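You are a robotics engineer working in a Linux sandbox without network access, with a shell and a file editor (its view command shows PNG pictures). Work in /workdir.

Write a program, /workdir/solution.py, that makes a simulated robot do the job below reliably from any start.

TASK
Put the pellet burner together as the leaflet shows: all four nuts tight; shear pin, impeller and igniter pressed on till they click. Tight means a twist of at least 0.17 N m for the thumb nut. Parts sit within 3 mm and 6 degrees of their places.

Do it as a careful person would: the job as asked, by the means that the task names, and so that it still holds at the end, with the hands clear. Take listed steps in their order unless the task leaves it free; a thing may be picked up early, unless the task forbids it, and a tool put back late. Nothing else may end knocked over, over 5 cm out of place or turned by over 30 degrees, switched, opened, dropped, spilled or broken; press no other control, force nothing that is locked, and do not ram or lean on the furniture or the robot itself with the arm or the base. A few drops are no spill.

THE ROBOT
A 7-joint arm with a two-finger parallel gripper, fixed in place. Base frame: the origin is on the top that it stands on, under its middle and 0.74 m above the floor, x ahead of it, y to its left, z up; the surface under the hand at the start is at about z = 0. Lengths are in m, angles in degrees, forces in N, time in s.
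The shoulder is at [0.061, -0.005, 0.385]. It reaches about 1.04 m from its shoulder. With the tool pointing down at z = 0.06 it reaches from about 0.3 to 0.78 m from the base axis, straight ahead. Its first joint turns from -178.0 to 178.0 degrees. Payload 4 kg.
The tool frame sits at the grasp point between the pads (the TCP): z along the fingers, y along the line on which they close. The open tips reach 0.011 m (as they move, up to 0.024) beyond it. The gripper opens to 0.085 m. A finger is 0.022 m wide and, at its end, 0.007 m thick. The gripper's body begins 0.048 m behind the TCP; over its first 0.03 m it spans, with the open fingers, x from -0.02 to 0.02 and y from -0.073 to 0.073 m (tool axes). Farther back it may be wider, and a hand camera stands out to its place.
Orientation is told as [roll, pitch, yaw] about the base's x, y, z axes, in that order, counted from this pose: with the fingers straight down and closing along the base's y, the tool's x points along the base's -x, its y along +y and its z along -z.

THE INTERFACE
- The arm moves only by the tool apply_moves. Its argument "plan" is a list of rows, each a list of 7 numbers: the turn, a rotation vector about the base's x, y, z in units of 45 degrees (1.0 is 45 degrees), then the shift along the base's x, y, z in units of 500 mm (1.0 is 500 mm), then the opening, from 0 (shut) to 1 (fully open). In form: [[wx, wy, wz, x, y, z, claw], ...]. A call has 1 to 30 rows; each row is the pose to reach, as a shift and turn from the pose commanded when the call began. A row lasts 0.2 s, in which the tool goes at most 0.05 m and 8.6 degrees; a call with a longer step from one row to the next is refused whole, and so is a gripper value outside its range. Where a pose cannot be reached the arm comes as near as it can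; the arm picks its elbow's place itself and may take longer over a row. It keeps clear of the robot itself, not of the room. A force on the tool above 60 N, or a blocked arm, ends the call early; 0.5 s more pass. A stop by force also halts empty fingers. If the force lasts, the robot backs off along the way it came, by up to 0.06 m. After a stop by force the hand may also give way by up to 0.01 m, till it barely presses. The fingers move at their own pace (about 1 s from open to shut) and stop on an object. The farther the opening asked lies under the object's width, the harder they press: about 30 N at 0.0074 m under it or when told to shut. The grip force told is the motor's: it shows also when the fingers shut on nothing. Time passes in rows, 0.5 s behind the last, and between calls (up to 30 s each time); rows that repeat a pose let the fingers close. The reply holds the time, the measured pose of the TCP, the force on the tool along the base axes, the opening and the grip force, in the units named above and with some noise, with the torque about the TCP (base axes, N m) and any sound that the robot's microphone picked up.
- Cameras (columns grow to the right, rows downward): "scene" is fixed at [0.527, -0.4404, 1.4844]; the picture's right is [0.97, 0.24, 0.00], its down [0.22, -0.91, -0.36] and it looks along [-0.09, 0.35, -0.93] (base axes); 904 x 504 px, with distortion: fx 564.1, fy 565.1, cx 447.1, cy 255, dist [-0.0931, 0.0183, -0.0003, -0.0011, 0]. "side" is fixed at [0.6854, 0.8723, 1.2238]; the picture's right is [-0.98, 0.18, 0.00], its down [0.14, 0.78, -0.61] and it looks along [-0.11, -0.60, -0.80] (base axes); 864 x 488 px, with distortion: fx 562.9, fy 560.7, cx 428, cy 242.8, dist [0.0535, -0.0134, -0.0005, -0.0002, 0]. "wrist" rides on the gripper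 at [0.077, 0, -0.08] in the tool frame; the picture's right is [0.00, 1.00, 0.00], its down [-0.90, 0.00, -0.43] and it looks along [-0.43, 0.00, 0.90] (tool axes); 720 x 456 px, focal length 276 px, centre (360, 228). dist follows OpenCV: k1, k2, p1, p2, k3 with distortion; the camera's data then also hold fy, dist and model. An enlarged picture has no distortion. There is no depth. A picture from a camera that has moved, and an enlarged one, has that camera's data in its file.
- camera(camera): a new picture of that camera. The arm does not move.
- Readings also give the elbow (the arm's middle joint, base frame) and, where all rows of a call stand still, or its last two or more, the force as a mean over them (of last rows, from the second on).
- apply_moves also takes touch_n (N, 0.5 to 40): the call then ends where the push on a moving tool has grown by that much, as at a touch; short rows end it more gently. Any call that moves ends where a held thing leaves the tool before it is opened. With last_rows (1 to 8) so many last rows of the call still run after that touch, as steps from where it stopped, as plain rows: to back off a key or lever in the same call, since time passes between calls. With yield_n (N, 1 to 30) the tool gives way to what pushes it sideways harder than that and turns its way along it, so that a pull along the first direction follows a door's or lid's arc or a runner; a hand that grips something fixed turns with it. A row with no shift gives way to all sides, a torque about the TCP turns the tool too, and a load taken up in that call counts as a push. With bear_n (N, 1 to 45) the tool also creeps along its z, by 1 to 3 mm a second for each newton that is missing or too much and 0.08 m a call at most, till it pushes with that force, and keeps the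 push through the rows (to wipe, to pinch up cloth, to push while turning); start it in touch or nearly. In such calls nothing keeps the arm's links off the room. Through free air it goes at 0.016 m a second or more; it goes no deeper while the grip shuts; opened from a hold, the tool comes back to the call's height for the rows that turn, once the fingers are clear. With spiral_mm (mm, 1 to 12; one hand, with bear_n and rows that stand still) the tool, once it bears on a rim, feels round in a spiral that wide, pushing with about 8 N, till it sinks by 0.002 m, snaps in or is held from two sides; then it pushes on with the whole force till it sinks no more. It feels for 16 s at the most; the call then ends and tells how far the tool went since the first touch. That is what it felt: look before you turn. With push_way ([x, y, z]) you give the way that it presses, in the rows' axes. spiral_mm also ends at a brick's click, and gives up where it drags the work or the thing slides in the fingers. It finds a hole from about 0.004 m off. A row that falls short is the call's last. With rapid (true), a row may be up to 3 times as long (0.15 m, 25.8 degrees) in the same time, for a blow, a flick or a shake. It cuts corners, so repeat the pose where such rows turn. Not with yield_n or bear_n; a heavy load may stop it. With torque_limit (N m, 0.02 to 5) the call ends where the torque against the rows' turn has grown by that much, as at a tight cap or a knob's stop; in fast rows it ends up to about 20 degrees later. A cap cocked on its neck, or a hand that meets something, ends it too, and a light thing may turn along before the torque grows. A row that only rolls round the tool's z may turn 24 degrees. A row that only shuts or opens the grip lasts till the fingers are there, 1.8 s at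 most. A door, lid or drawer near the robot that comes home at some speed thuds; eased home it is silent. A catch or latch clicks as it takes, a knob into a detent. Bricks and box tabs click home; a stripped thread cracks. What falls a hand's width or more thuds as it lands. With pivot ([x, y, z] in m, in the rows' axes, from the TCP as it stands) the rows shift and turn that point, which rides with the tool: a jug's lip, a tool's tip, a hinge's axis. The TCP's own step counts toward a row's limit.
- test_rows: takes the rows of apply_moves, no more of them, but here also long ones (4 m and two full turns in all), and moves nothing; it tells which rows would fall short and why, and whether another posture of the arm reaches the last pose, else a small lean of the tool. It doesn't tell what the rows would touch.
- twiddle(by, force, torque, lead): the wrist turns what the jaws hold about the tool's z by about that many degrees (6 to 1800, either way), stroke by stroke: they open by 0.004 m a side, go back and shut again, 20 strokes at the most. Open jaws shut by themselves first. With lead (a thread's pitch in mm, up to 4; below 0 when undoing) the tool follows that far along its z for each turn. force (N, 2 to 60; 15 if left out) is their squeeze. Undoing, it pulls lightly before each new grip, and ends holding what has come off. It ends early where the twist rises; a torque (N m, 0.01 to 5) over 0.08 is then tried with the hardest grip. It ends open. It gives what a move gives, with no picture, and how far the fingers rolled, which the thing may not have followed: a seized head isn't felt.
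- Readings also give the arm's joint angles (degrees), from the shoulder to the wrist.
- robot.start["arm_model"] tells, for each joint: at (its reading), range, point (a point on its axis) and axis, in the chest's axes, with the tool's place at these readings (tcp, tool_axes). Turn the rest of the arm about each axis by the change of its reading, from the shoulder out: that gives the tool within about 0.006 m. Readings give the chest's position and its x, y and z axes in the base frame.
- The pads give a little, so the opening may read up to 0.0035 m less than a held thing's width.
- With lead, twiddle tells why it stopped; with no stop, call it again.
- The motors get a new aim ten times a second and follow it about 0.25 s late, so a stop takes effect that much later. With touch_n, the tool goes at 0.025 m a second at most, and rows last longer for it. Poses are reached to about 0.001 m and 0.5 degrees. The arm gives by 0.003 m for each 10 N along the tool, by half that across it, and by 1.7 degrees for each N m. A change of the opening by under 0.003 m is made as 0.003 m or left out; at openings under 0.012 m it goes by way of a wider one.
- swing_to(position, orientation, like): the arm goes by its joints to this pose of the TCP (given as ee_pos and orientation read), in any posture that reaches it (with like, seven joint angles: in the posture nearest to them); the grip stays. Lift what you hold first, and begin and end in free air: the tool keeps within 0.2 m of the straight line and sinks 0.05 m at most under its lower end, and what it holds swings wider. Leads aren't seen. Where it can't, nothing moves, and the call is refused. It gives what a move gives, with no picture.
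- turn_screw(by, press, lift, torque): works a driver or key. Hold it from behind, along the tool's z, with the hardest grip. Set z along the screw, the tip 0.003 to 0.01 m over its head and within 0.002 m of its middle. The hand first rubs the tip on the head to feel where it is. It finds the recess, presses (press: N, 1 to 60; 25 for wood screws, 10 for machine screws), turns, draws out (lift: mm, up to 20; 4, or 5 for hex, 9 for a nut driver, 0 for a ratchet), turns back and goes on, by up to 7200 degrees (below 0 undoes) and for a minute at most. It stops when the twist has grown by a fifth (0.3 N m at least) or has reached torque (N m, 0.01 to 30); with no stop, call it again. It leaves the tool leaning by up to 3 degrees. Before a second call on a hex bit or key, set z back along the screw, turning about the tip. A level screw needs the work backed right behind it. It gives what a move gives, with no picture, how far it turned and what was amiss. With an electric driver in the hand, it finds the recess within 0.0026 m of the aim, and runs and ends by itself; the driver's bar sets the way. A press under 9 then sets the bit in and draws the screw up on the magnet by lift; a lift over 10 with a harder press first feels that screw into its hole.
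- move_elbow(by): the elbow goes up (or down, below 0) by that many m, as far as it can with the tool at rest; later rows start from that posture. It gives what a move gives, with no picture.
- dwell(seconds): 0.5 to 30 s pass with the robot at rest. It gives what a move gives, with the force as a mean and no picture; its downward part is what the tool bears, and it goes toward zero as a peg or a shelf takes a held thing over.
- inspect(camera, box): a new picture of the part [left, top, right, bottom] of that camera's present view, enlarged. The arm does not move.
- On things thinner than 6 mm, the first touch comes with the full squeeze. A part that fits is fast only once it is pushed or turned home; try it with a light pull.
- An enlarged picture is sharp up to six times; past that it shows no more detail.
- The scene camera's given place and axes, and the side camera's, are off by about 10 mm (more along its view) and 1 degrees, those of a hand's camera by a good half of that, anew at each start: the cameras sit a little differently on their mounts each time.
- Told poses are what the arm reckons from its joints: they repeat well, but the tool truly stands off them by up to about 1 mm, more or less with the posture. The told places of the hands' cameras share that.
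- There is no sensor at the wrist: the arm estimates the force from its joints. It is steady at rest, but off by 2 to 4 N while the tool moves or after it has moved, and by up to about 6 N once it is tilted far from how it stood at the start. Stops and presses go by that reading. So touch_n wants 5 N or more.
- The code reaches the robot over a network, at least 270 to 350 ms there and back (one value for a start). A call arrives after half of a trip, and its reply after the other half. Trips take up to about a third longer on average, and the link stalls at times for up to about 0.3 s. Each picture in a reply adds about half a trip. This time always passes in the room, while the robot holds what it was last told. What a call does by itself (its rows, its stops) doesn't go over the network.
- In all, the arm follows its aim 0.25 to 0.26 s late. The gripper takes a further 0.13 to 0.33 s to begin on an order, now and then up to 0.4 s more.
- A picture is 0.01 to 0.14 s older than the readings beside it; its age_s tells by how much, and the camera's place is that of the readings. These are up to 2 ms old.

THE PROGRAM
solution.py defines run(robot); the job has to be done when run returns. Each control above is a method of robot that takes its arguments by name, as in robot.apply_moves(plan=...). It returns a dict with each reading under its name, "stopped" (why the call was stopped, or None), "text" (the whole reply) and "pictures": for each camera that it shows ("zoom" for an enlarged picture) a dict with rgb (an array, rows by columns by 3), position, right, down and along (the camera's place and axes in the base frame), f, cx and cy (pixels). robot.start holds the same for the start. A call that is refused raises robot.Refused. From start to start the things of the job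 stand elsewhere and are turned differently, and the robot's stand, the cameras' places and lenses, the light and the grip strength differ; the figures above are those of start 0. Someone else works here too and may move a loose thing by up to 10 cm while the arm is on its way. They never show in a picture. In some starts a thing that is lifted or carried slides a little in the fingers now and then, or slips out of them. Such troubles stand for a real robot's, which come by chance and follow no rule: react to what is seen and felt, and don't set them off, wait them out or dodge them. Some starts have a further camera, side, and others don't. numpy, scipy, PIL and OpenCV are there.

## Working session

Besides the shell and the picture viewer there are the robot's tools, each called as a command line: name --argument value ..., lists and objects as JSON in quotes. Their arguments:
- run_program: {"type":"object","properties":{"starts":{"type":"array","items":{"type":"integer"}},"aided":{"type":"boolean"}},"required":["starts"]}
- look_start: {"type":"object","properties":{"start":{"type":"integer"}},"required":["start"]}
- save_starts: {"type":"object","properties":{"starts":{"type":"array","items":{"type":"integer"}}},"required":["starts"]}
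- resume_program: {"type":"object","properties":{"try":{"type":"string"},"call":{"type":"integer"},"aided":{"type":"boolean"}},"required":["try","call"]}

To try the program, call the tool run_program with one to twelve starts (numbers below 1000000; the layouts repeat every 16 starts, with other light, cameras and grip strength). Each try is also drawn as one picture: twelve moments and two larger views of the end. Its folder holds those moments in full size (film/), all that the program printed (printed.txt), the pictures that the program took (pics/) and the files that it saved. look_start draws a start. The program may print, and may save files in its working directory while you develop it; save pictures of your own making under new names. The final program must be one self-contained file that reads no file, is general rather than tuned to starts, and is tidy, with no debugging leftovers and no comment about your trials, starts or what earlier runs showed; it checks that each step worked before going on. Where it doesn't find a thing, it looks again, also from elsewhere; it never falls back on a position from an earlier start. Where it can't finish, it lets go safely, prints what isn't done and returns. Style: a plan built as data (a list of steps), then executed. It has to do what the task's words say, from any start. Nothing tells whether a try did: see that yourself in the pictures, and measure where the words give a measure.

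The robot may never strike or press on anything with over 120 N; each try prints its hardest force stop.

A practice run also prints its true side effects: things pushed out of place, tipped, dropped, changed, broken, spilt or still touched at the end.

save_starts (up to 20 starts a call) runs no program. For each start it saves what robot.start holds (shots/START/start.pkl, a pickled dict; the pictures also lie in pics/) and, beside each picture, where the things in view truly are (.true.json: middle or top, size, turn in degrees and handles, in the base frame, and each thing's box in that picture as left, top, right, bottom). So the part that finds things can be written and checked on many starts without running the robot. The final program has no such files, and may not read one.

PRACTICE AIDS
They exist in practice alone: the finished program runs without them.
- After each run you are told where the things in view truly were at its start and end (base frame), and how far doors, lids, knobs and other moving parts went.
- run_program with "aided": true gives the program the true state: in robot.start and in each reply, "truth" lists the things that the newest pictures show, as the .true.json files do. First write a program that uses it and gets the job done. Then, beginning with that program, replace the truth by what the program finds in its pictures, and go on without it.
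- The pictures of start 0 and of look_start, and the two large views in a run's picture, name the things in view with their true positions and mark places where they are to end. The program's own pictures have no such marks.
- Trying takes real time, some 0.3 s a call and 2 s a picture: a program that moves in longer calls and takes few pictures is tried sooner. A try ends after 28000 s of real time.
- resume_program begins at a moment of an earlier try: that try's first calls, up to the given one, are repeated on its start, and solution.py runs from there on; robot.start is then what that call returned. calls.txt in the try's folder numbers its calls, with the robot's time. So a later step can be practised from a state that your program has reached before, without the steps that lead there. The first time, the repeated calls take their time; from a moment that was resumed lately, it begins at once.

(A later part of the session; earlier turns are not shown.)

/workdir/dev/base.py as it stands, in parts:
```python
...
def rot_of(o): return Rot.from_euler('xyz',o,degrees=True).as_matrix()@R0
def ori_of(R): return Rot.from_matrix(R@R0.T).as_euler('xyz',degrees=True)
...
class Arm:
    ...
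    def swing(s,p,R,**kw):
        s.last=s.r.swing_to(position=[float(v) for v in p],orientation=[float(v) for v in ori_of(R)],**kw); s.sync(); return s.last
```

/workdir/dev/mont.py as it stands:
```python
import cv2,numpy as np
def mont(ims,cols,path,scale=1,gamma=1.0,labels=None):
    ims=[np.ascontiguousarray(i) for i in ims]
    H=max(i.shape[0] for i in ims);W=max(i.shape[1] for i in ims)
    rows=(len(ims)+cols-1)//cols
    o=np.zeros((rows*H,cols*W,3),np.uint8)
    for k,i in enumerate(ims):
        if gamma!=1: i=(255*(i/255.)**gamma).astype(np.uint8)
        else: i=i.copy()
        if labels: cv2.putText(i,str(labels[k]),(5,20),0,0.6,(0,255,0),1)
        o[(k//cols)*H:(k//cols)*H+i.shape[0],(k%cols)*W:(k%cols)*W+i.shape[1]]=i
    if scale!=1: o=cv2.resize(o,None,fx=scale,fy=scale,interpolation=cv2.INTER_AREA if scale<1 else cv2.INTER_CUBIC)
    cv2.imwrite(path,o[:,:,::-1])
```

View /tmp/a.png

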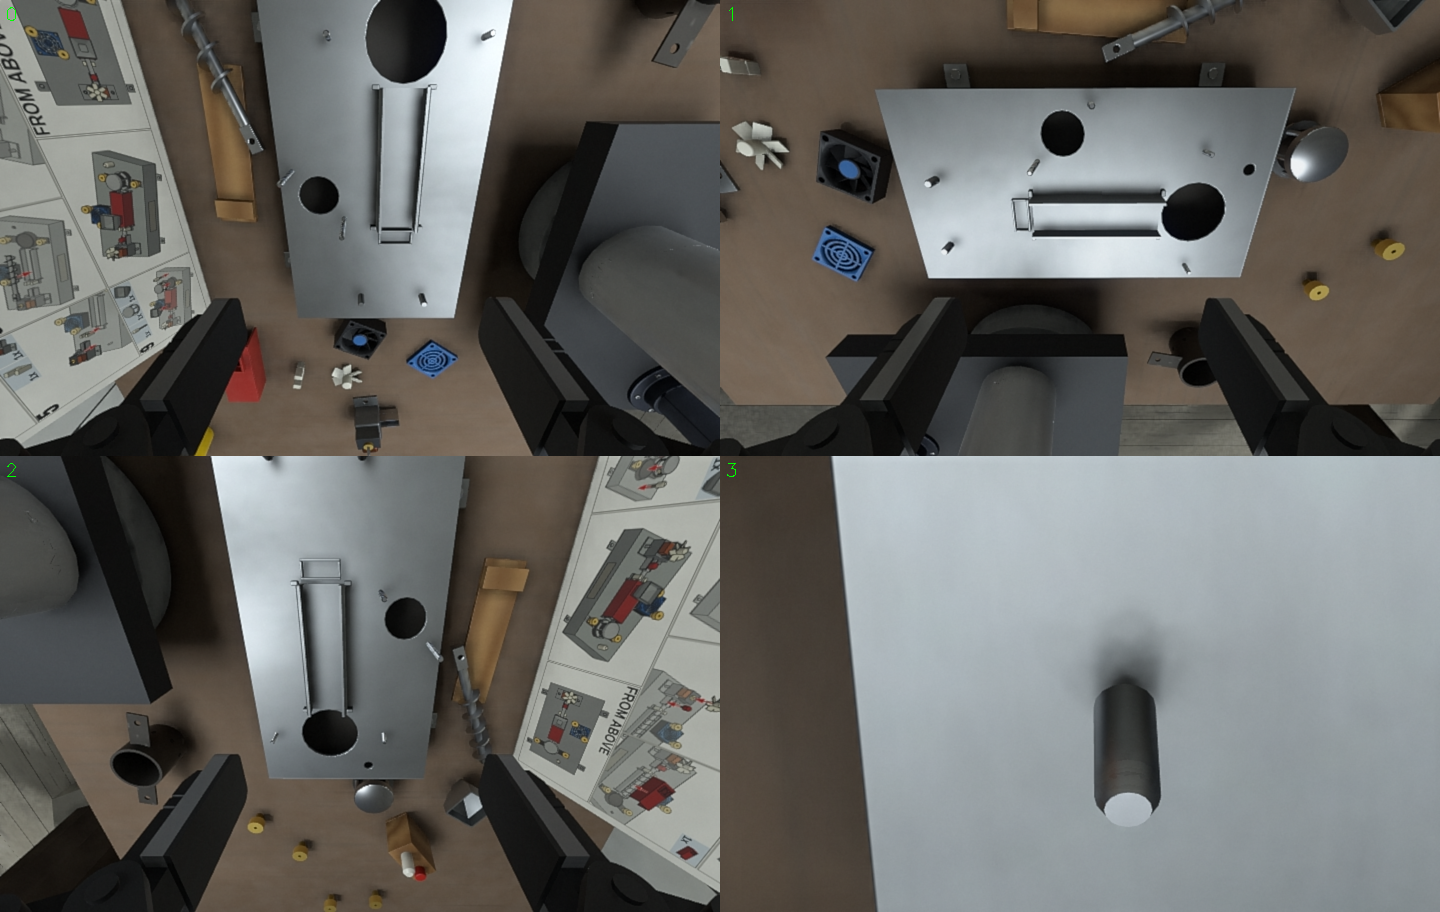

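```bash
cd /workdir/dev; python3 - <<'E'
import pickle;from mont import *
L=pickle.load(open('../runs/004_start1/log.pkl','rb'))
def m(ix,p,cols=3,sc=0.85): mont([L[i]['rgb'] for i in ix],cols,p,labels=ix,gamma=0.75,scale=sc)
m([4,5,6,7,8,9,10,11,12],'/tmp/a.png')
m([13,14,15,16,17,18,20,21,22],'/tmp/b.png')
m([23,24,25,26,27,28,30,31,32],'/tmp/c.png')
m([33,34,35,36,37,38,39,41,42],'/tmp/d.png')
m([45,46,47,49,50,51],'/tmp/e.png')
E
```

```text
(no output)
```

View /tmp/a.png

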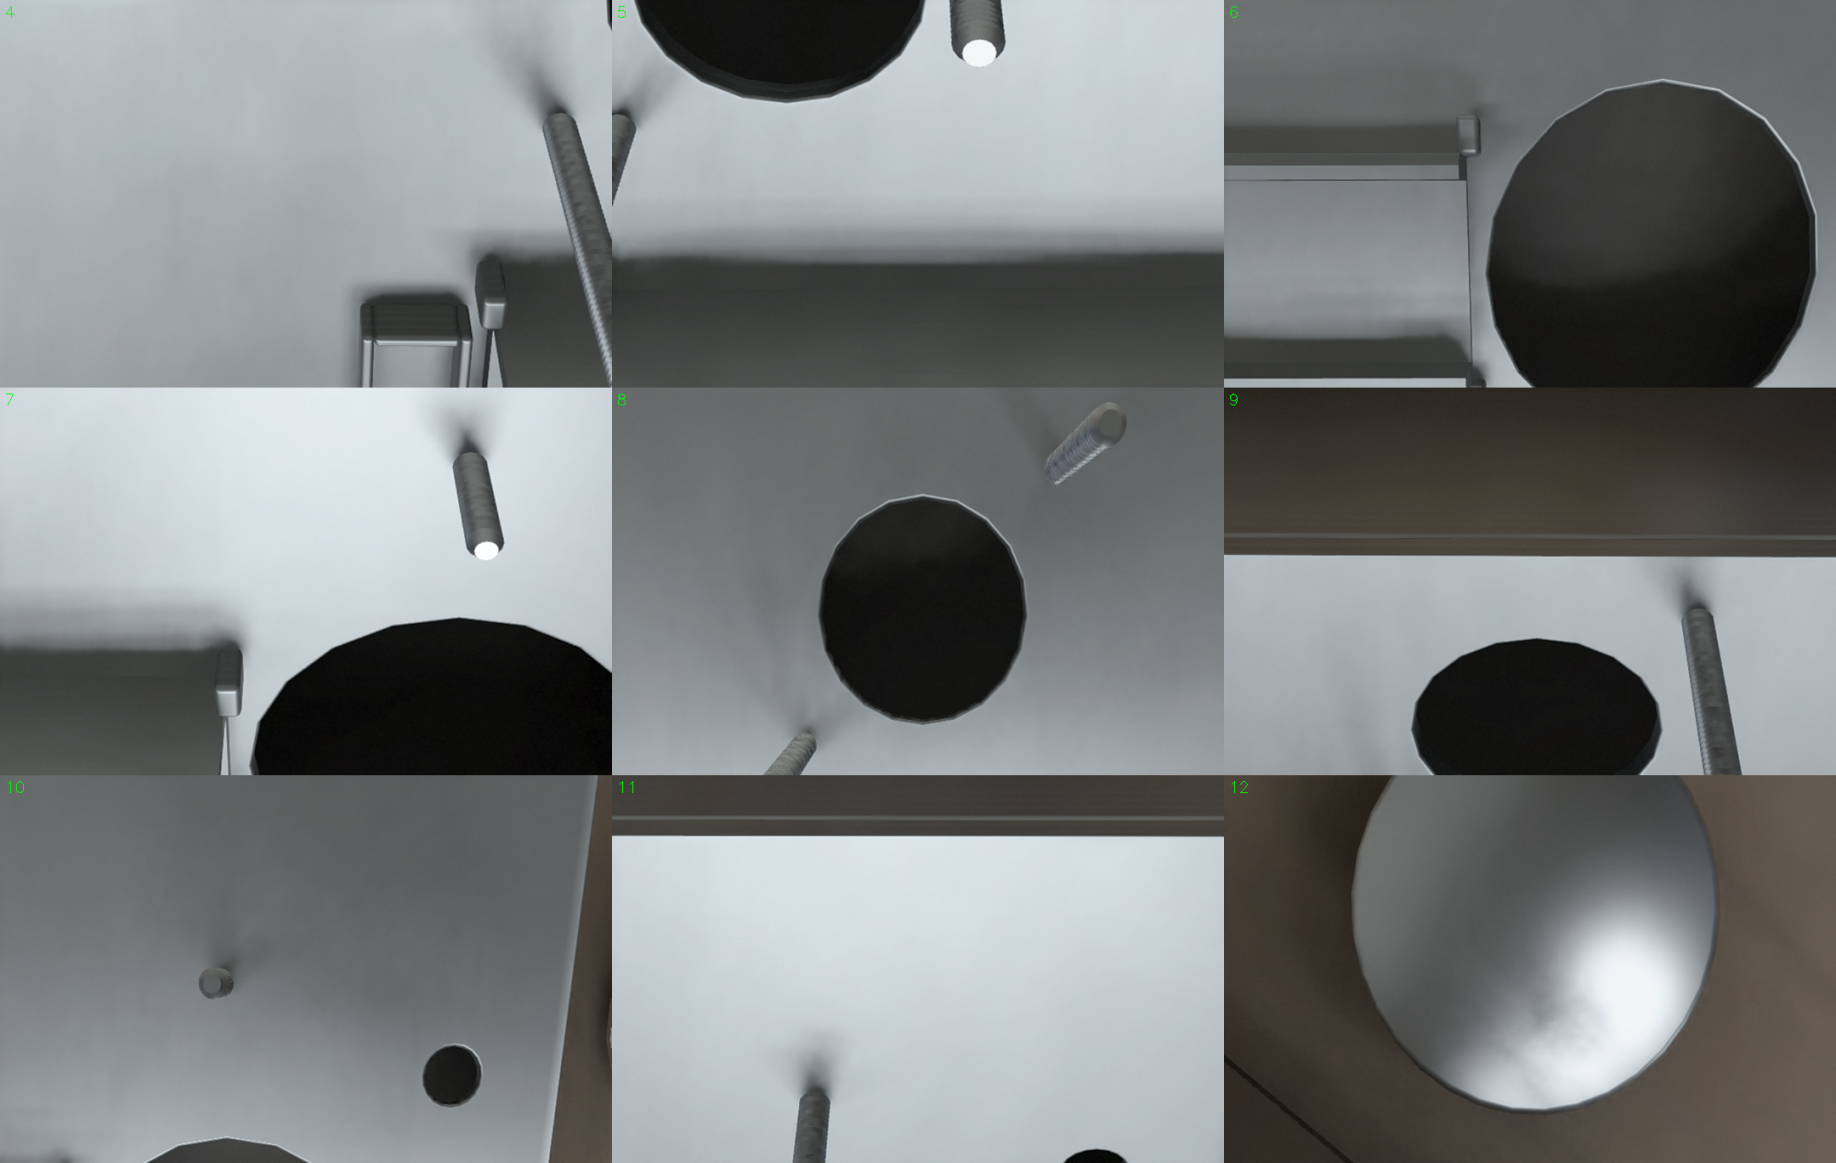

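View /tmp/b.png

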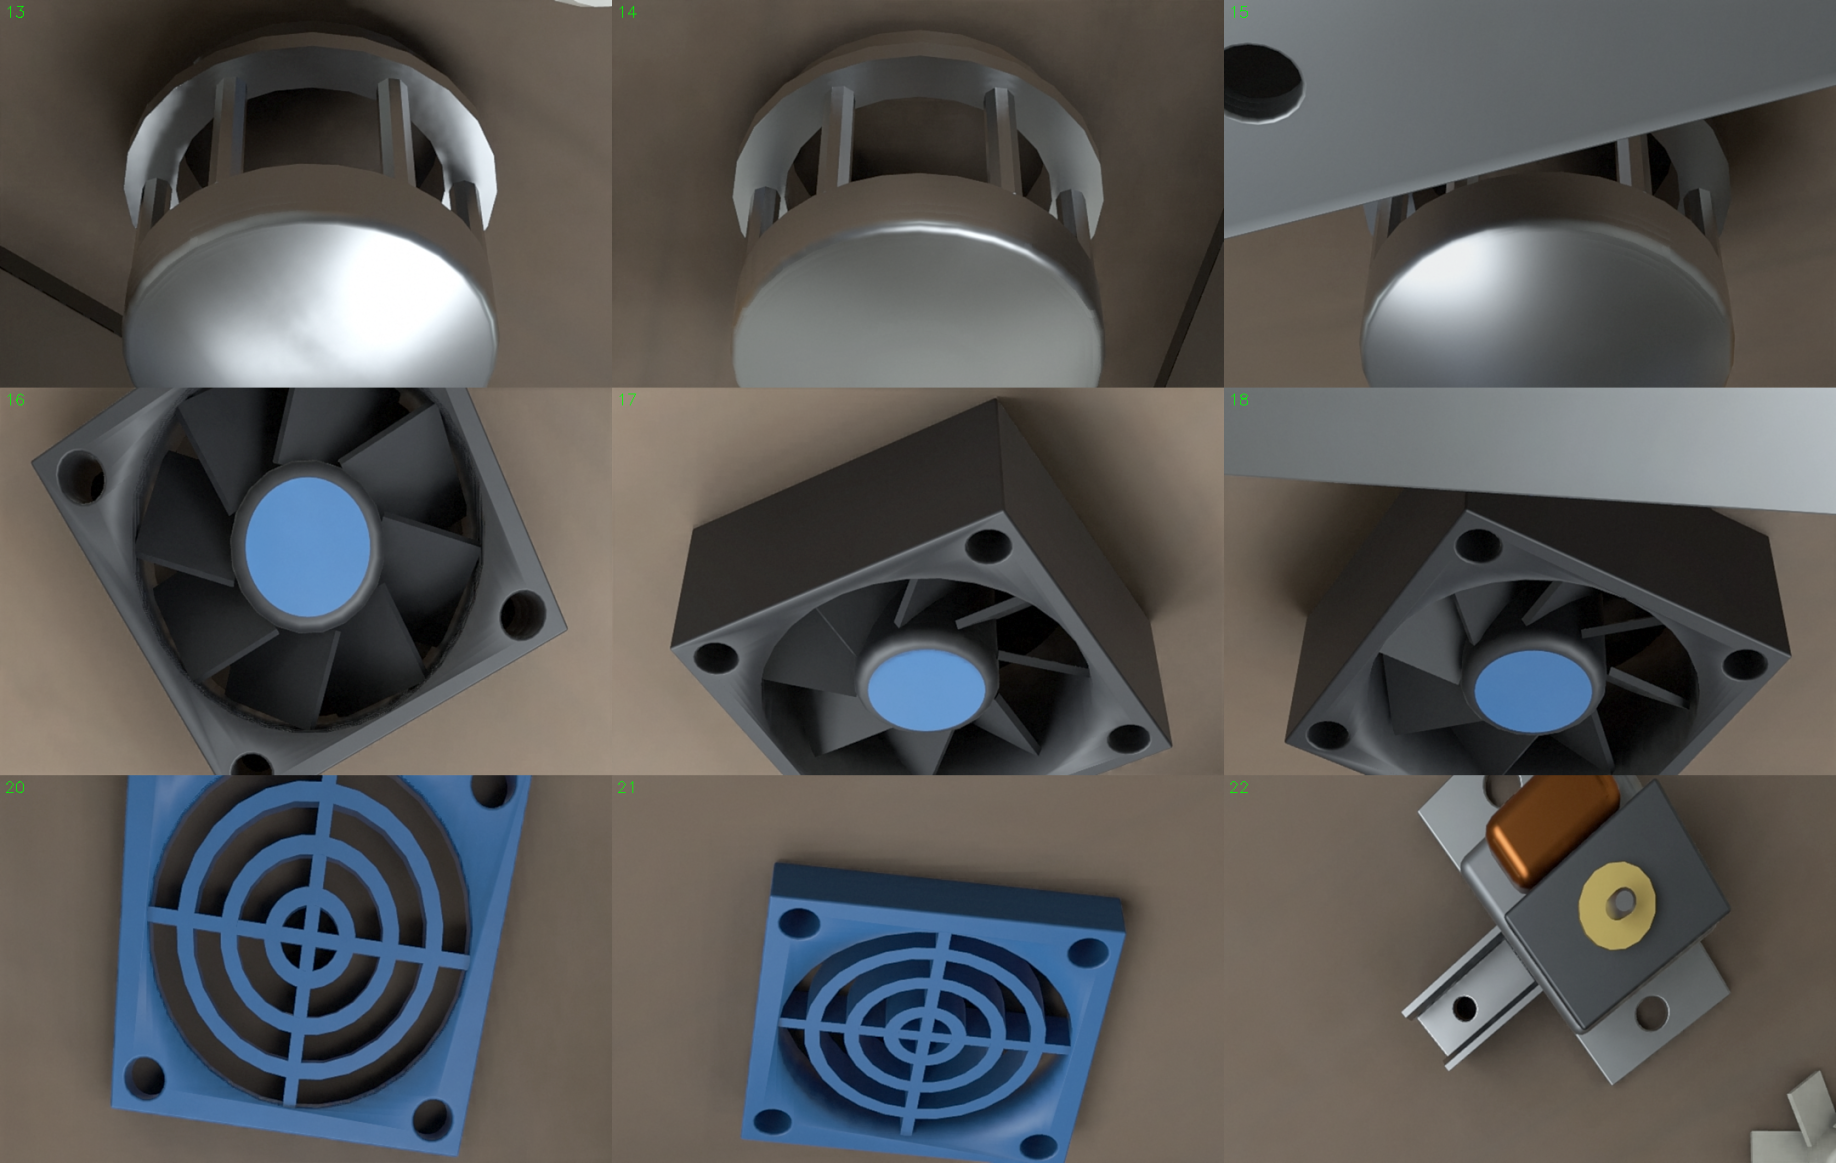

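View /tmp/c.png

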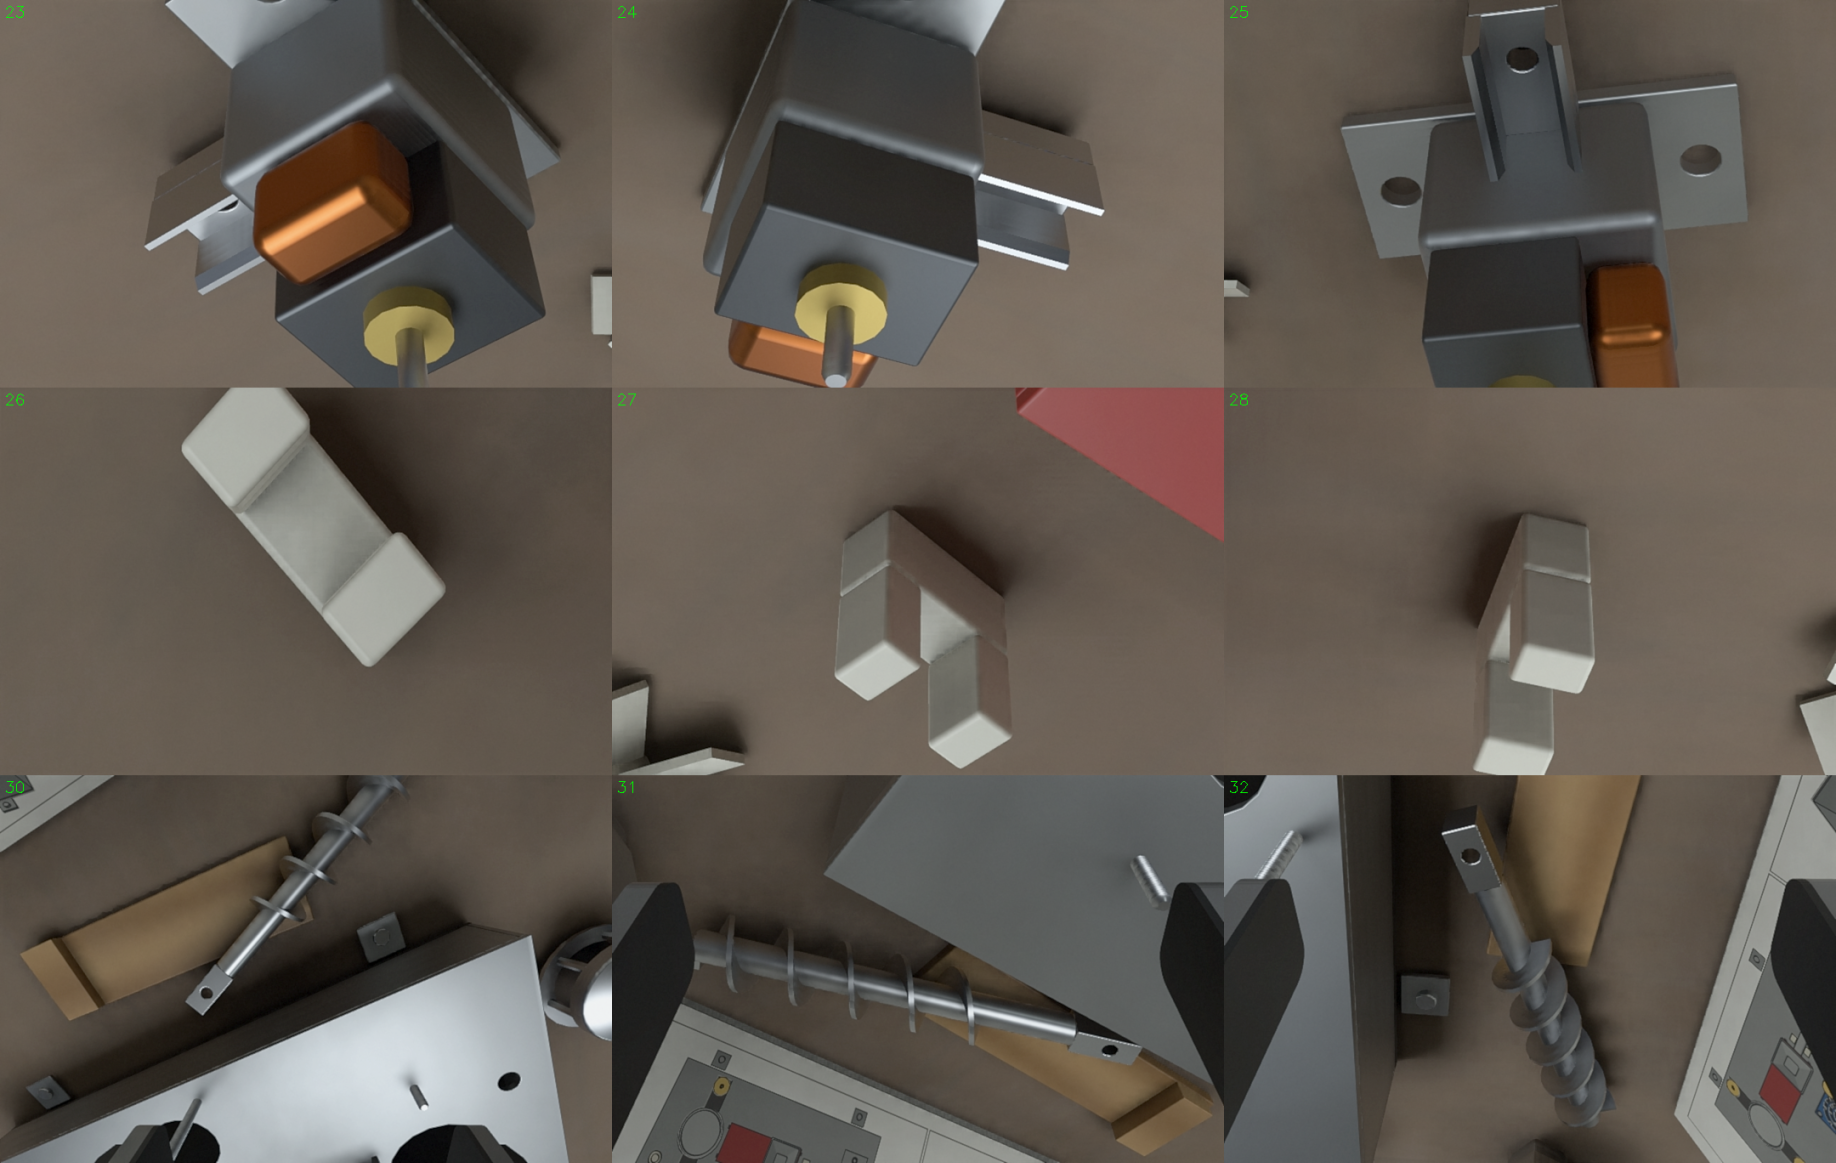

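View /tmp/d.png

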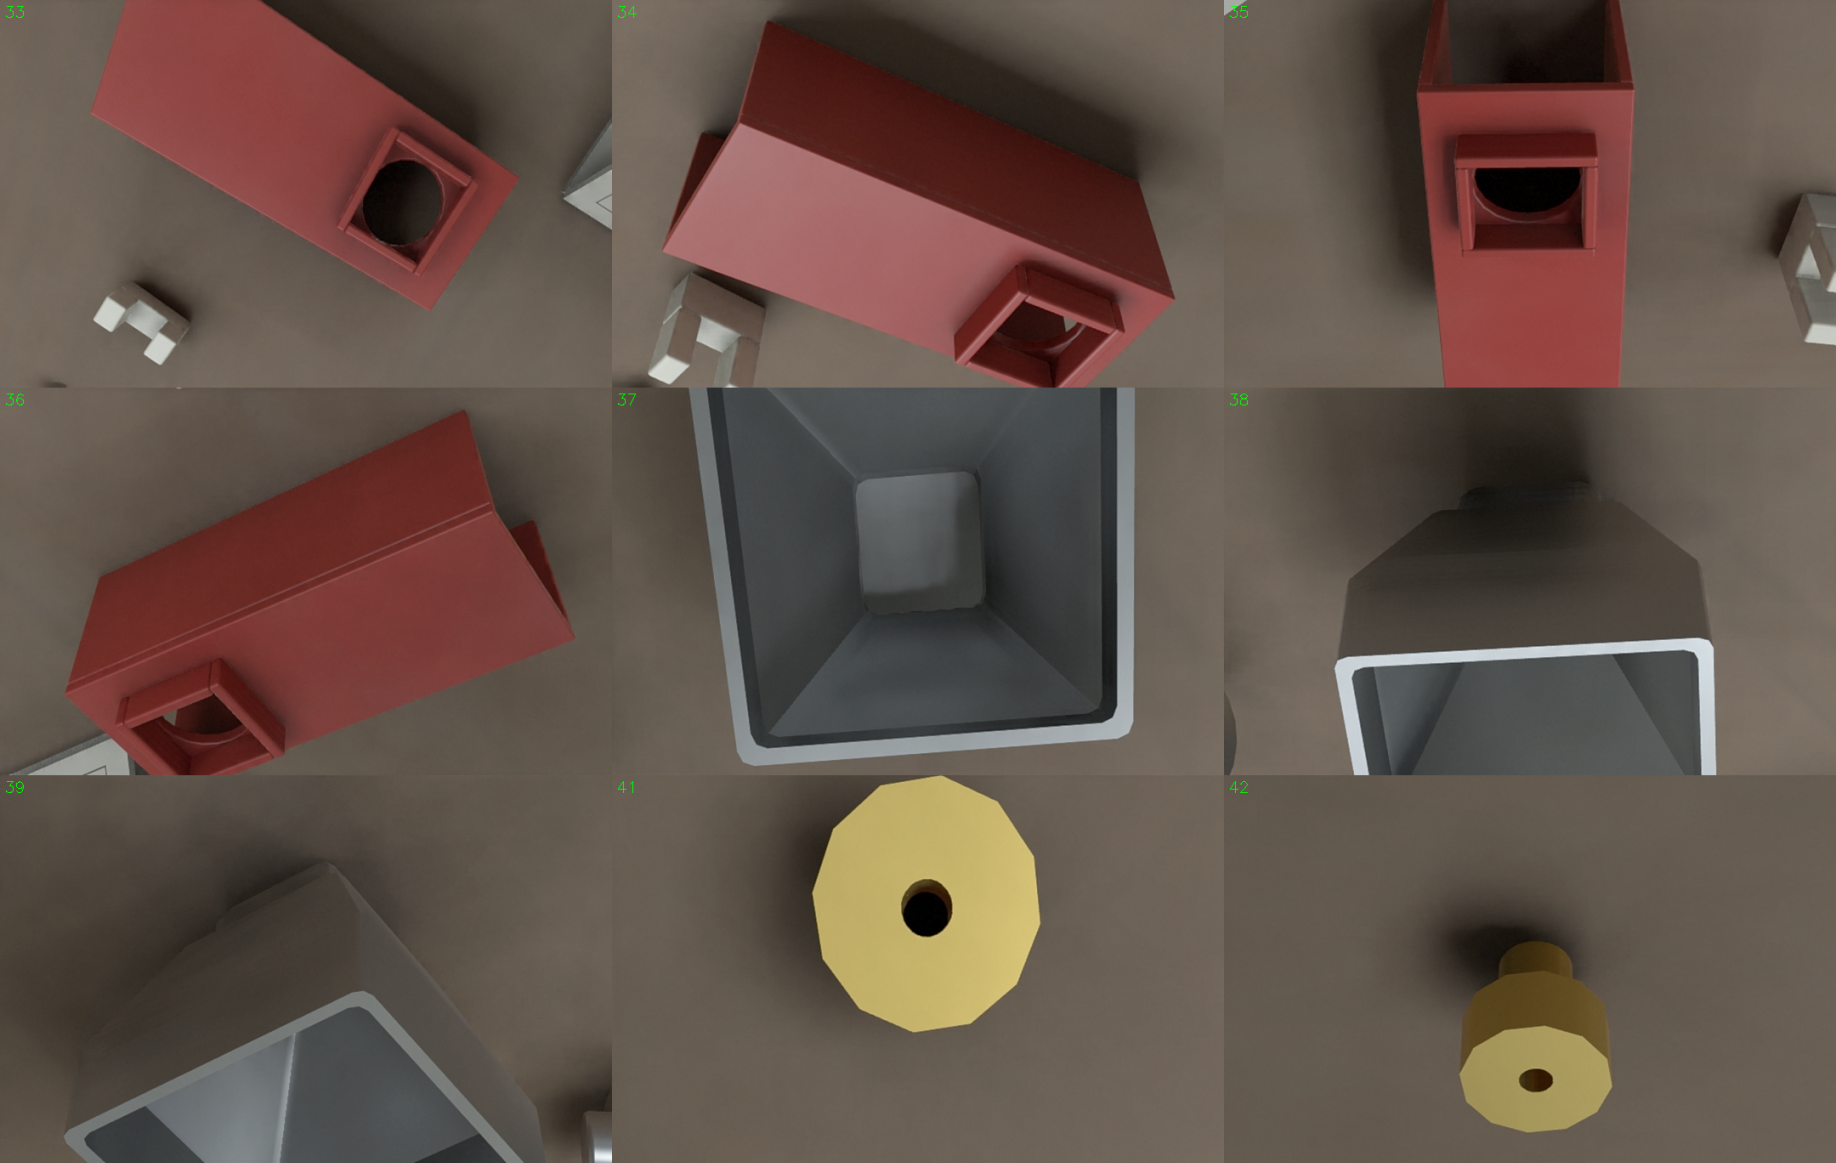

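View /tmp/e.png

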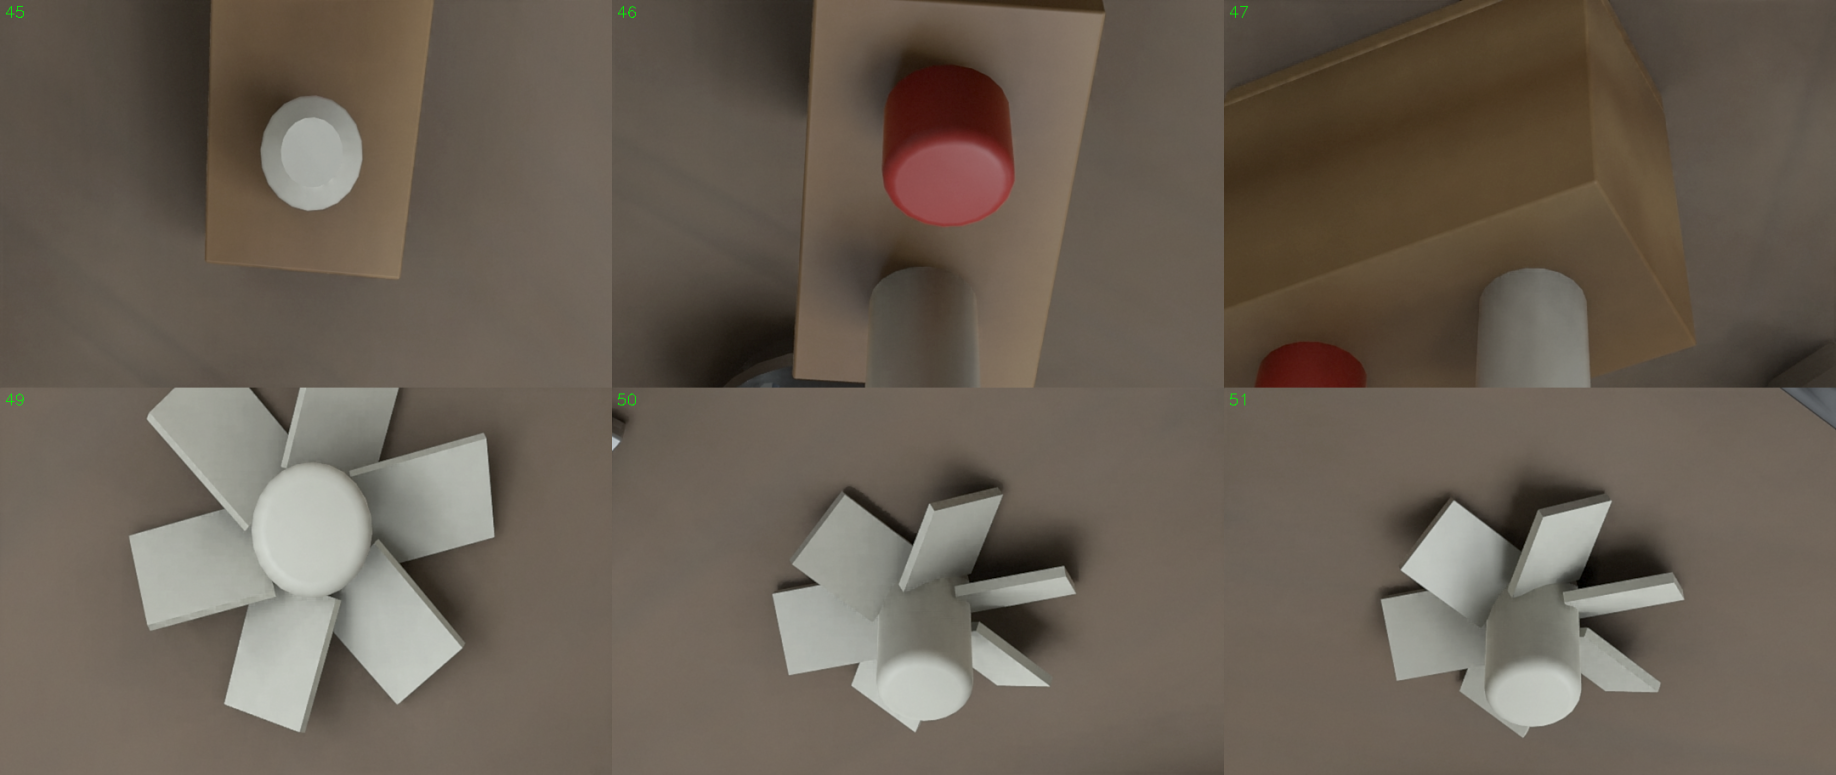

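```bash
mkdir -p /workdir/src; cd /workdir; cat > src/a_head.py <<'E'
"""Assembles the pellet burner as its leaflet shows.

Every part is found by fitting an edge model to wrist-camera pictures, picked up, measured again in the
fingers, lined up with its seat and set down by touch.  Lengths are in m (models in mm), angles in degrees.
"""
import itertools
from dataclasses import dataclass, field

import cv2
import numpy as np
from scipy.spatial.transform import Rotation

MM = 0.001
UP = np.array([0.0, 0.0, 1.0])


# ---------------------------------------------------------------- poses

def unit(v):
    v = np.asarray(v, float)
    return v / np.maximum(np.linalg.norm(v, axis=-1, keepdims=True), 1e-12)


def turn(vector):
    """Rotation matrix of a rotation vector in degrees."""
    return cv2.Rodrigues(np.radians(np.asarray(vector, float)))[0]


def turn_of(matrix):
    """Rotation vector in degrees of a rotation matrix (or of a pose)."""
    return Rotation.from_matrix(matrix[:3, :3]).as_rotvec(degrees=True)


def pose(place=(0, 0, 0), rotation=None, yaw=0.0):
    T = np.eye(4)
    T[:3, :3] = turn([0, 0, yaw]) if rotation is None else rotation
    T[:3, 3] = place
    return T


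def inverse(T):
    return pose(-T[:3, :3].T @ T[:3, 3], T[:3, :3].T)


def apply(T, points):
    return np.asarray(points, float) @ T[:3, :3].T + T[:3, 3]


def shifted(T, by):
    return pose(T[:3, 3] + by, T[:3, :3])


def yaw_of(T):
    return np.degrees(np.arctan2(T[1, 0], T[0, 0]))


def tilt_of(T):
    return np.degrees(np.arccos(np.clip(T[2, 2], -1, 1)))


def wrap(angle, period=360.0):
    return (angle + period / 2) % period - period / 2


def heading(angle):
    return np.array([np.cos(np.radians(angle)), np.sin(np.radians(angle)), 0.0])


def apart(A, B):
    """Distance between the origins of two poses."""
    return float(np.linalg.norm(A[:3, 3] - B[:3, 3]))


E
cat > src/b_shapes.py <<'E'
# ---------------------------------------------------------------- edge models

@dataclass
class Piece:
    """A convex solid (or, without planes, a line drawn on one).  An edge row holds both ends, the normals of
    both faces, and whether it shows only as an outline."""
    edges: np.ndarray
    planes: np.ndarray = None
    corners: np.ndarray = None
    colour: str = None

    def moved(self, T):
        R, t, e = T[:3, :3], T[:3, 3], self.edges
        edges = np.hstack([apply(T, e[:, 0:3]), apply(T, e[:, 3:6]), e[:, 6:9] @ R.T, e[:, 9:12] @ R.T, e[:, 12:]])
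        if self.planes is None:
            return Piece(edges)
        normals = self.planes[:, :3] @ R.T
        return Piece(edges, np.c_[normals, self.planes[:, 3] + normals @ t], apply(T, self.corners), self.colour)


def circle(r, x=0.0, y=0.0, n=24):
    a = np.arange(n) * 2 * np.pi / n
    return np.c_[x + r * np.cos(a), y + r * np.sin(a)]


def rect(x0, x1, y0, y1):
    return np.array([[x0, y0], [x1, y0], [x1, y1], [x0, y1]], float)


def square(half, x=0.0):
    return rect(x - half, x + half, -half, half)


def loft(foot, z0, top, z1, colour=None, show='fst'):
    """The solid between two outlines; show names the edges to use: foot, sides, top."""
    n = len(foot)
    low, high = np.c_[foot, np.full(n, z0)] * MM, np.c_[top, np.full(n, z1)] * MM
    side = unit(np.cross(np.roll(low, -1, 0) - low, high - low))
    up, flag = np.tile(UP, (n, 1)), np.zeros((n, 1))
    rows = {'f': np.hstack([low, np.roll(low, -1, 0), side, -up, flag]),
            't': np.hstack([high, np.roll(high, -1, 0), side, up, flag]),
            's': np.hstack([low, high, side, np.roll(side, 1, 0), flag + (n > 4)])}
    planes = np.vstack([np.c_[side, (side * low).sum(1)], [0, 0, 1, z1 * MM], [0, 0, -1, -z0 * MM]])
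    return Piece(np.vstack([rows[k] for k in show] or [np.zeros((0, 13))]), planes, np.vstack([low, high]), colour)


def box(x0, x1, y0, y1, z0, z1, colour=None, show='fst'):
    return loft(rect(x0, x1, y0, y1), z0, rect(x0, x1, y0, y1), z1, colour, show)


def cylinder(r, z0, z1, x=0.0, y=0.0, colour=None, show='fst', n=24, top=None):
    return loft(circle(r, x, y, n), z0, circle(top or r, x, y, n), z1, colour, show)


def line(outline, z, facing=1.0):
    """A closed outline on a level face, such as the rim of a hole."""
    p = np.c_[outline, np.full(len(outline), z)] * MM
    up = np.tile(UP * facing, (len(p), 1))
    return Piece(np.hstack([p, np.roll(p, -1, 0), up, up, np.zeros((len(p), 1))]))


class Model:
    def __init__(self, pieces):
        self.pieces = pieces
        self.edges = np.vstack([p.edges for p in pieces])
        self.solids = [p for p in pieces if p.planes is not None]
        self.corners = np.vstack([p.corners for p in self.solids])
        self.low, self.high = self.corners.min(0), self.corners.max(0)
        self.middle = (self.low + self.high) / 2
        self.radius = np.linalg.norm(self.corners - self.middle, axis=1).max()
        self.planes = np.vstack([p.planes for p in self.solids])
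        self.first = np.cumsum([0] + [len(p.planes) for p in self.solids[:-1]])

    def entry(self, eye, points, grow=0.0):
        """For each ray from eye and each solid: the share of the way to its point at which it enters, or inf."""
        normals = self.planes[:, :3]
        rate = (points - eye) @ normals.T
        rate[np.abs(rate) < 1e-12] = 1e-12
        share = (self.planes[:, 3] + grow - normals @ eye) / rate
        enter = np.maximum.reduceat(np.where(rate < 0, share, -np.inf), self.first, axis=1)
        leave = np.minimum.reduceat(np.where(rate > 0, share, np.inf), self.first, axis=1)
        return np.where((enter < leave) & (leave > 0), enter, np.inf)

    def hides(self, eye, points, grow=-0.25 * MM):
        return self.entry(eye, points, grow).min(1) < 1

    def distance(self, points):
        """Roughly how far points lie outside the model; below 0 inside."""
        over = points @ self.planes[:, :3].T - self.planes[:, 3]
        return np.maximum.reduceat(over, self.first, axis=1).min(1)


E
cat > dev/shapefit.py <<'E'
"""development: fit shape parameters, poses and the camera mount to pictures"""
import pickle,sys
for f in ('a_head','b_shapes'): exec(open(f'/workdir/src/{f}.py').read())
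from mont import mont
np.set_printoptions(precision=3,suppress=True,linewidth=160)
def told(c):
    R=np.stack([c['right'],c['down'],c['along']],1); return pose(c['position'],Rotation.from_matrix(R).as_matrix())
def campose(c,m): return told(c)@pose(np.array(m[:3])*MM,turn(m[3:6]))
def project(c,C,P):
    q=apply(inverse(C),P); return q[:,:2]/q[:,2:]*c['f']+[c['cx'],c['cy']]
def onplane(c,m,uv,z):
    C=campose(c,m); uv=np.atleast_2d(uv); r=np.c_[(uv-[c['cx'],c['cy']])/c['f'],np.ones(len(uv))]@C[:3,:3].T
    return C[:3,3]+r*((z-C[2,3])/r[:,2])[:,None]
def triang(obs,m):
    A=np.zeros((3,3));b=np.zeros(3)
    for c,uv in obs:
        C=campose(c,m); r=unit(C[:3,:3]@np.r_[(np.array(uv)-[c['cx'],c['cy']])/c['f'],1]);M=np.eye(3)-np.outer(r,r);A+=M;b+=M@C[:3,3]
    return np.linalg.solve(A,b)
def samples(model,T,c,C,gap=5):
    eye=apply(inverse(T),C[:3,3]); e=model.edges
    f1=((eye-e[:,:3])*e[:,6:9]).sum(1)>0; f2=((eye-e[:,:3])*e[:,9:12]).sum(1)>0
    ok=np.where(e[:,12]>0,f1!=f2,f1|f2)
    a=project(c,C,apply(T,e[:,:3]));b=project(c,C,apply(T,e[:,3:6]));L=np.linalg.norm(a-b,axis=1)
    n=np.where(ok,np.clip(np.round(L/gap),1,400),0).astype(int)
    ix=np.repeat(np.arange(len(e)),n); t=np.concatenate([(np.arange(k)+.5)/k for k in n if k] or [[]])
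    P=e[ix,:3]+(e[ix,3:6]-e[ix,:3])*t[:,None]; uv=project(c,C,apply(T,P)); d=unit(b-a)[ix]
    ok=(uv[:,0]>3)&(uv[:,0]<716)&(uv[:,1]>3)&(uv[:,1]<452)&~model.hides(eye,P)
    return ix[ok],t[ok],uv[ok],np.c_[-d[ok,1],d[ok,0]]
def search(c,uv,nr,R):
    if 'g' not in c: c['g']=cv2.GaussianBlur(np.log(c['rgb'].astype(np.float32)+25),(0,0),0.7)
    s=np.arange(-R-1,R+1.01,0.5); tg=np.c_[nr[:,1],-nr[:,0]]
    pr=0
    for k in (-2,-1,0,1,2):
        q=(uv[:,None]+nr[:,None]*s[None,:,None]+tg[:,None]*k-0.5).astype(np.float32)
        pr=pr+cv2.remap(c['g'],q[...,0],q[...,1],cv2.INTER_LINEAR,borderMode=cv2.BORDER_REPLICATE)/5
    g=np.linalg.norm(pr[:,2:]-pr[:,:-2],axis=2); s=s[1:-1]
    pk=(g[:,1:-1]>=g[:,:-2])&(g[:,1:-1]>g[:,2:])
    sc=np.where(pk,np.sqrt(g[:,1:-1])*np.exp(-0.5*(s[1:-1]/(R*0.6))**2),0)
    j=sc.argmax(1)+1;i=np.arange(len(uv))
    den=g[i,j-1]-2*g[i,j]+g[i,j+1]; off=s[j]+0.25*(g[i,j-1]-g[i,j+1])/np.minimum(den,-1e-9)
    w=np.clip((g[i,j]-0.01)/0.06,0,1)*(sc.max(1)>0)
    return np.where(w>0,off,0),w
def fit(build,par,free,pics,ranges=(12,8,5,3,3,2.5,2.5),gap=5,prior={}):
    """build(par)->(model,T,mount)"""
    par=dict(par); p0=dict(par)
    for R in ranges:
        model,T,m=build(par); obs=[]
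        for c in pics:
            mm=np.array(m,float)
            ix,t,uv,nr=samples(model,T,c,campose(c,mm),gap)
            if len(ix)==0: continue
            off,w=search(c,uv,nr,R); obs.append((c,ix,t,uv+nr*off[:,None],nr,w))
        def res(par):
            model,T,m=build(par); e=model.edges; out=[]
            for c,ix,t,tg,nr,w in obs:
                P=apply(T,e[ix,:3]+(e[ix,3:6]-e[ix,:3])*t[:,None])
                k=c.get('key'); P=P+np.array([par.get(f'{k}{a}',0) for a in 'xyz'])*MM
                out.append(((project(c,campose(c,m),P)-tg)*nr).sum(1))
            return np.concatenate(out)
        w0=np.concatenate([o[5] for o in obs]); r=res(par)
        J=np.stack([(res({**par,k:par[k]+0.01})-r)/0.01 for k in free],1); d=np.zeros(len(free))
        lam=np.array([1/prior.get(k,5)**2 for k in free]); x0=np.array([par[k]-p0[k] for k in free])
        for it in range(6):
            rr=r+J@d; w=w0/(1+(rr/(R/4 if it>1 else R))**2)**2
            H=J.T@(J*w[:,None])+np.diag(lam); d=-np.linalg.solve(H,J.T@(w*r)+lam*x0)
        for k,v in zip(free,d): par[k]+=v
    sd=np.sqrt(np.diag(np.linalg.inv(H)))
    print('n',len(r),'inl',round((w0*(abs(rr)<1)).mean(),2),'med',round(np.median(abs(rr[w0>.5])),2),' '.join(f'{k}={par[k]:.2f}'+('?' if s>0.3 else '') for k,s in zip(free,sd)))
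    return par
def overlay(build,par,pics,path,cols=2,scale=1,gamma=0.75,gap=4):
    model,T,m=build(par); ims=[]
    for c in pics:
        im=(255*(c['rgb']/255.)**gamma).astype(np.uint8)
        ix,t,uv,nr=samples(model,T,c,campose(c,m),gap)
        for u in uv: im[int(u[1]),int(u[0])]=(0,255,0)
        ims.append(im)
    mont(ims,cols,path,scale)
E
cd dev; python3 - <<'E'
from shapefit import *
L=pickle.load(open('../runs/004_start1/log.pkl','rb'))
CAM=np.array([0.077,0,-0.08])
exec(open('base.py').read())
X=np.array([inverse(pose(c['p'],rot_of(c['o'])))@told(c) for c in L]); print(X.mean(0)*1000, X.std(0)*1000)
from scipy.optimize import least_squares
# hand-picked correspondences
obs={'c1':[(0,(299,318)),(1,(156,89))],'c2':[(0,(454,318)),(1,(209,278))],'c3':[(1,(576,88)),(2,(424,322))],'c4':[(1,(520,277)),(2,(269,322))],
'fan':[(0,(319,195)),(1,(342.5,133)),(2,(405.5,162))],'pot':[(1,(473,211)),(2,(329.5,276))],'ign':[(1,(529,169)),(2,(368,309))],
'peg1':[(0,(361,301)),(1,(209,183))],'peg2':[(0,(424,303)),(1,(225,250))],'st1':[(0,(491,34)),(1,(468,271)),(2,(273,283))],'st2':[(0,(324,35)),(1,(491,154)),(2,(384,285))],
'f1':[(0,(280,185)),(1,(372,105)),(2,(440,203))],'f2':[(0,(342,237)),(1,(310,173)),(2,(385,143))]}
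for k,o in obs.items(): print(k,triang([(L[i],uv) for i,uv in o],np.zeros(6))*1000)
E
```

```text
[[   1.038 -902.764 -430.134   77.082]
 [ 999.999    1.083    0.141   -0.099]
 [   0.339 -430.134  902.764  -79.53 ]
 [   0.       0.       0.    1000.   ]] [[0.56  0.38  0.796 0.474]
 [0.001 0.708 0.901 0.453]
 [0.999 0.796 0.38  0.295]
 [0.    0.    0.    0.   ]]
c1 [399.655 110.052  58.782]
c2 [194.141 108.839  61.33 ]
c3 [ 402.113 -267.284   63.282]
c4 [ 195.942 -271.315   59.371]
fan [362.713 -58.583  55.526]
pot [ 279.264 -202.513   51.029]
ign [ 328.44  -247.539   59.906]
peg1 [316.102  76.072  67.549]
peg2 [238.918  75.706  70.516]
st1 [ 213.126 -199.61    71.401]
st2 [ 346.061 -198.308   74.929]
f1 [388.636 -84.81  105.046]
f2 [336.116 -33.004 104.688]
```

```bash
cd /workdir/dev; python3 - <<'E'
from shapefit import *
X=[]
for i in range(16):
    s=pickle.load(open(f'../shots/{i}/start.pkl','rb')); m=s['arm_model']
    ch=pose(s['chest position'],np.array(s['chest axes']).T)
    X.append(inverse(pose(np.array(m['tcp'])+s['chest position'],np.array(m['tool_axes']).T))@told(s['pictures']['wrist']))
X=np.array(X); print(X.mean(0)*1000,X.std(0)*1000)
M=X.mean(0); M[:3,:3]=Rotation.from_matrix(M[:3,:3]).as_matrix()
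L=pickle.load(open('../runs/004_start1/log.pkl','rb'))
exec(open('base.py').read())
for c in L[:25]:
    T=told(c)@inverse(M); print(T[:3,3]*1000,np.array(c['p'])*1000,ori_of(T[:3,:3]),c['o'],c['age_s'])
E
```

```text
[[   0.297 -902.753 -430.159   77.003]
 [1000.       0.151    0.375   -0.038]
 [  -0.273 -430.16   902.753  -79.352]
 [   0.       0.       0.    1000.   ]] [[0.88  0.447 0.939 0.602]
 [0.001 0.773 0.64  0.55 ]
 [0.484 0.939 0.447 0.177]
 [0.    0.    0.    0.   ]]
[317.655 -77.325 259.315] [317.  -77.6 258.9] [ 0.101 -0.124 89.976] [0.1, -0.1, 89.9] 0.092
[318.247 -76.477 259.094] [317.7 -77.1 259. ] [ -0.049  -0.109 179.931] [0.0, -0.1, 179.9] 0.093
[317.55  -75.791 260.351] [316.9 -76.  260.4] [  0.003   0.296 -89.844] [0.0, 0.3, -89.9] 0.094
[378.517  69.697 126.341] [378.   69.3 126. ] [ -0.248   0.229 179.782] [-0.2, 0.2, 179.7] 0.089
[378.656   0.129 126.087] [378.1  -0.3 125.9] [  -0.297   -0.028 -179.744] [-0.2, -0.1, -179.8] 0.073
[378.867 -79.955 125.477] [378.3 -80.  125.2] [  0.233  -0.021 179.922] [0.3, -0.1, 179.9] 0.074
[ 224.031 -168.782  169.805] [ 223.4 -169.2  169.8] [ -0.185  -0.265 180.   ] [-0.1, -0.2, 179.9] 0.074
[ 378.739 -170.151  125.613] [ 377.9 -170.7  125.7] [  0.099   0.175 179.982] [0.2, 0.2, 179.9] 0.064
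[293.3   -60.204 170.442] [293.1 -60.4 170.1] [ -0.014  -0.07  179.99 ] [0.0, -0.1, 180.0] 0.068
[448.481 -59.69  125.967] [447.9 -59.9 125.8] [  -0.355    0.061 -179.968] [-0.3, 0.0, 180.0] 0.073
[ 273.579 -208.66   170.463] [ 272.9 -208.9  170. ] [  -0.025   -0.085 -179.883] [0.0, -0.1, -179.9] 0.066
[ 428.571 -209.632  126.07 ] [ 428.  -210.1  125.7] [  -0.051   -0.091 -179.877] [0.0, -0.1, -179.9] 0.076
[ 284.326 -257.147  143.038] [ 283.8 -257.6  142.5] [ -0.029   0.007 131.063] [0.0, 0.0, 131.0] 0.096
[ 410.827 -404.371  118.419] [ 410.4 -404.6  117.6] [ -0.022   0.021 131.067] [0.0, 0.0, 131.0] 0.095
[ 219.163 -337.821  118.502] [ 218.5 -338.5  118.3] [-0.112  0.034 11.007] [-0.1, 0.0, 11.0] 0.09
[ 373.102 -204.745  118.596] [ 372.4 -205.2  118.6] [  -0.041    0.039 -108.786] [0.0, 0.0, -108.8] 0.074
[274.5   241.569 132.946] [274.4 241.4 133.3] [  0.167   0.002 124.287] [0.2, 0.1, 124.2] 0.081
[424.304 250.852 118.715] [423.6 250.6 118.2] [   0.018    0.025 -145.5  ] [0.1, 0.0, -145.5] 0.089
[328.345  49.945 118.284] [327.8  49.3 118.1] [-0.079  0.122 95.022] [0.0, 0.2, 95.0] 0.073
[202.502 232.826 118.091] [201.7 232.6 118. ] [  0.08    0.117 -25.357] [0.0, 0.1, -25.4] 0.067
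[132.677 280.323 124.276] [132.2 279.8 124.8] [ -0.125  -0.021 150.267] [-0.1, 0.0, 150.2] 0.085
[268.649 362.727 118.027] [268.1 362.9 118.1] [  -0.17     0.09  -119.862] [-0.1, 0.1, -119.9] 0.074
[247.839 317.353 156.737] [247.3 317.1 156.9] [  -0.148    0.008 -120.362] [-0.1, 0.0, -120.4] 0.07
[337.744 471.774 118.316] [337.1 471.2 118.1] [  -0.153    0.024 -120.362] [-0.1, -0.1, -120.4] 0.09
[336.293 295.323 118.088] [336.  294.8 117.7] [  0.13    0.119 119.569] [0.2, 0.2, 119.5] 0.088
```

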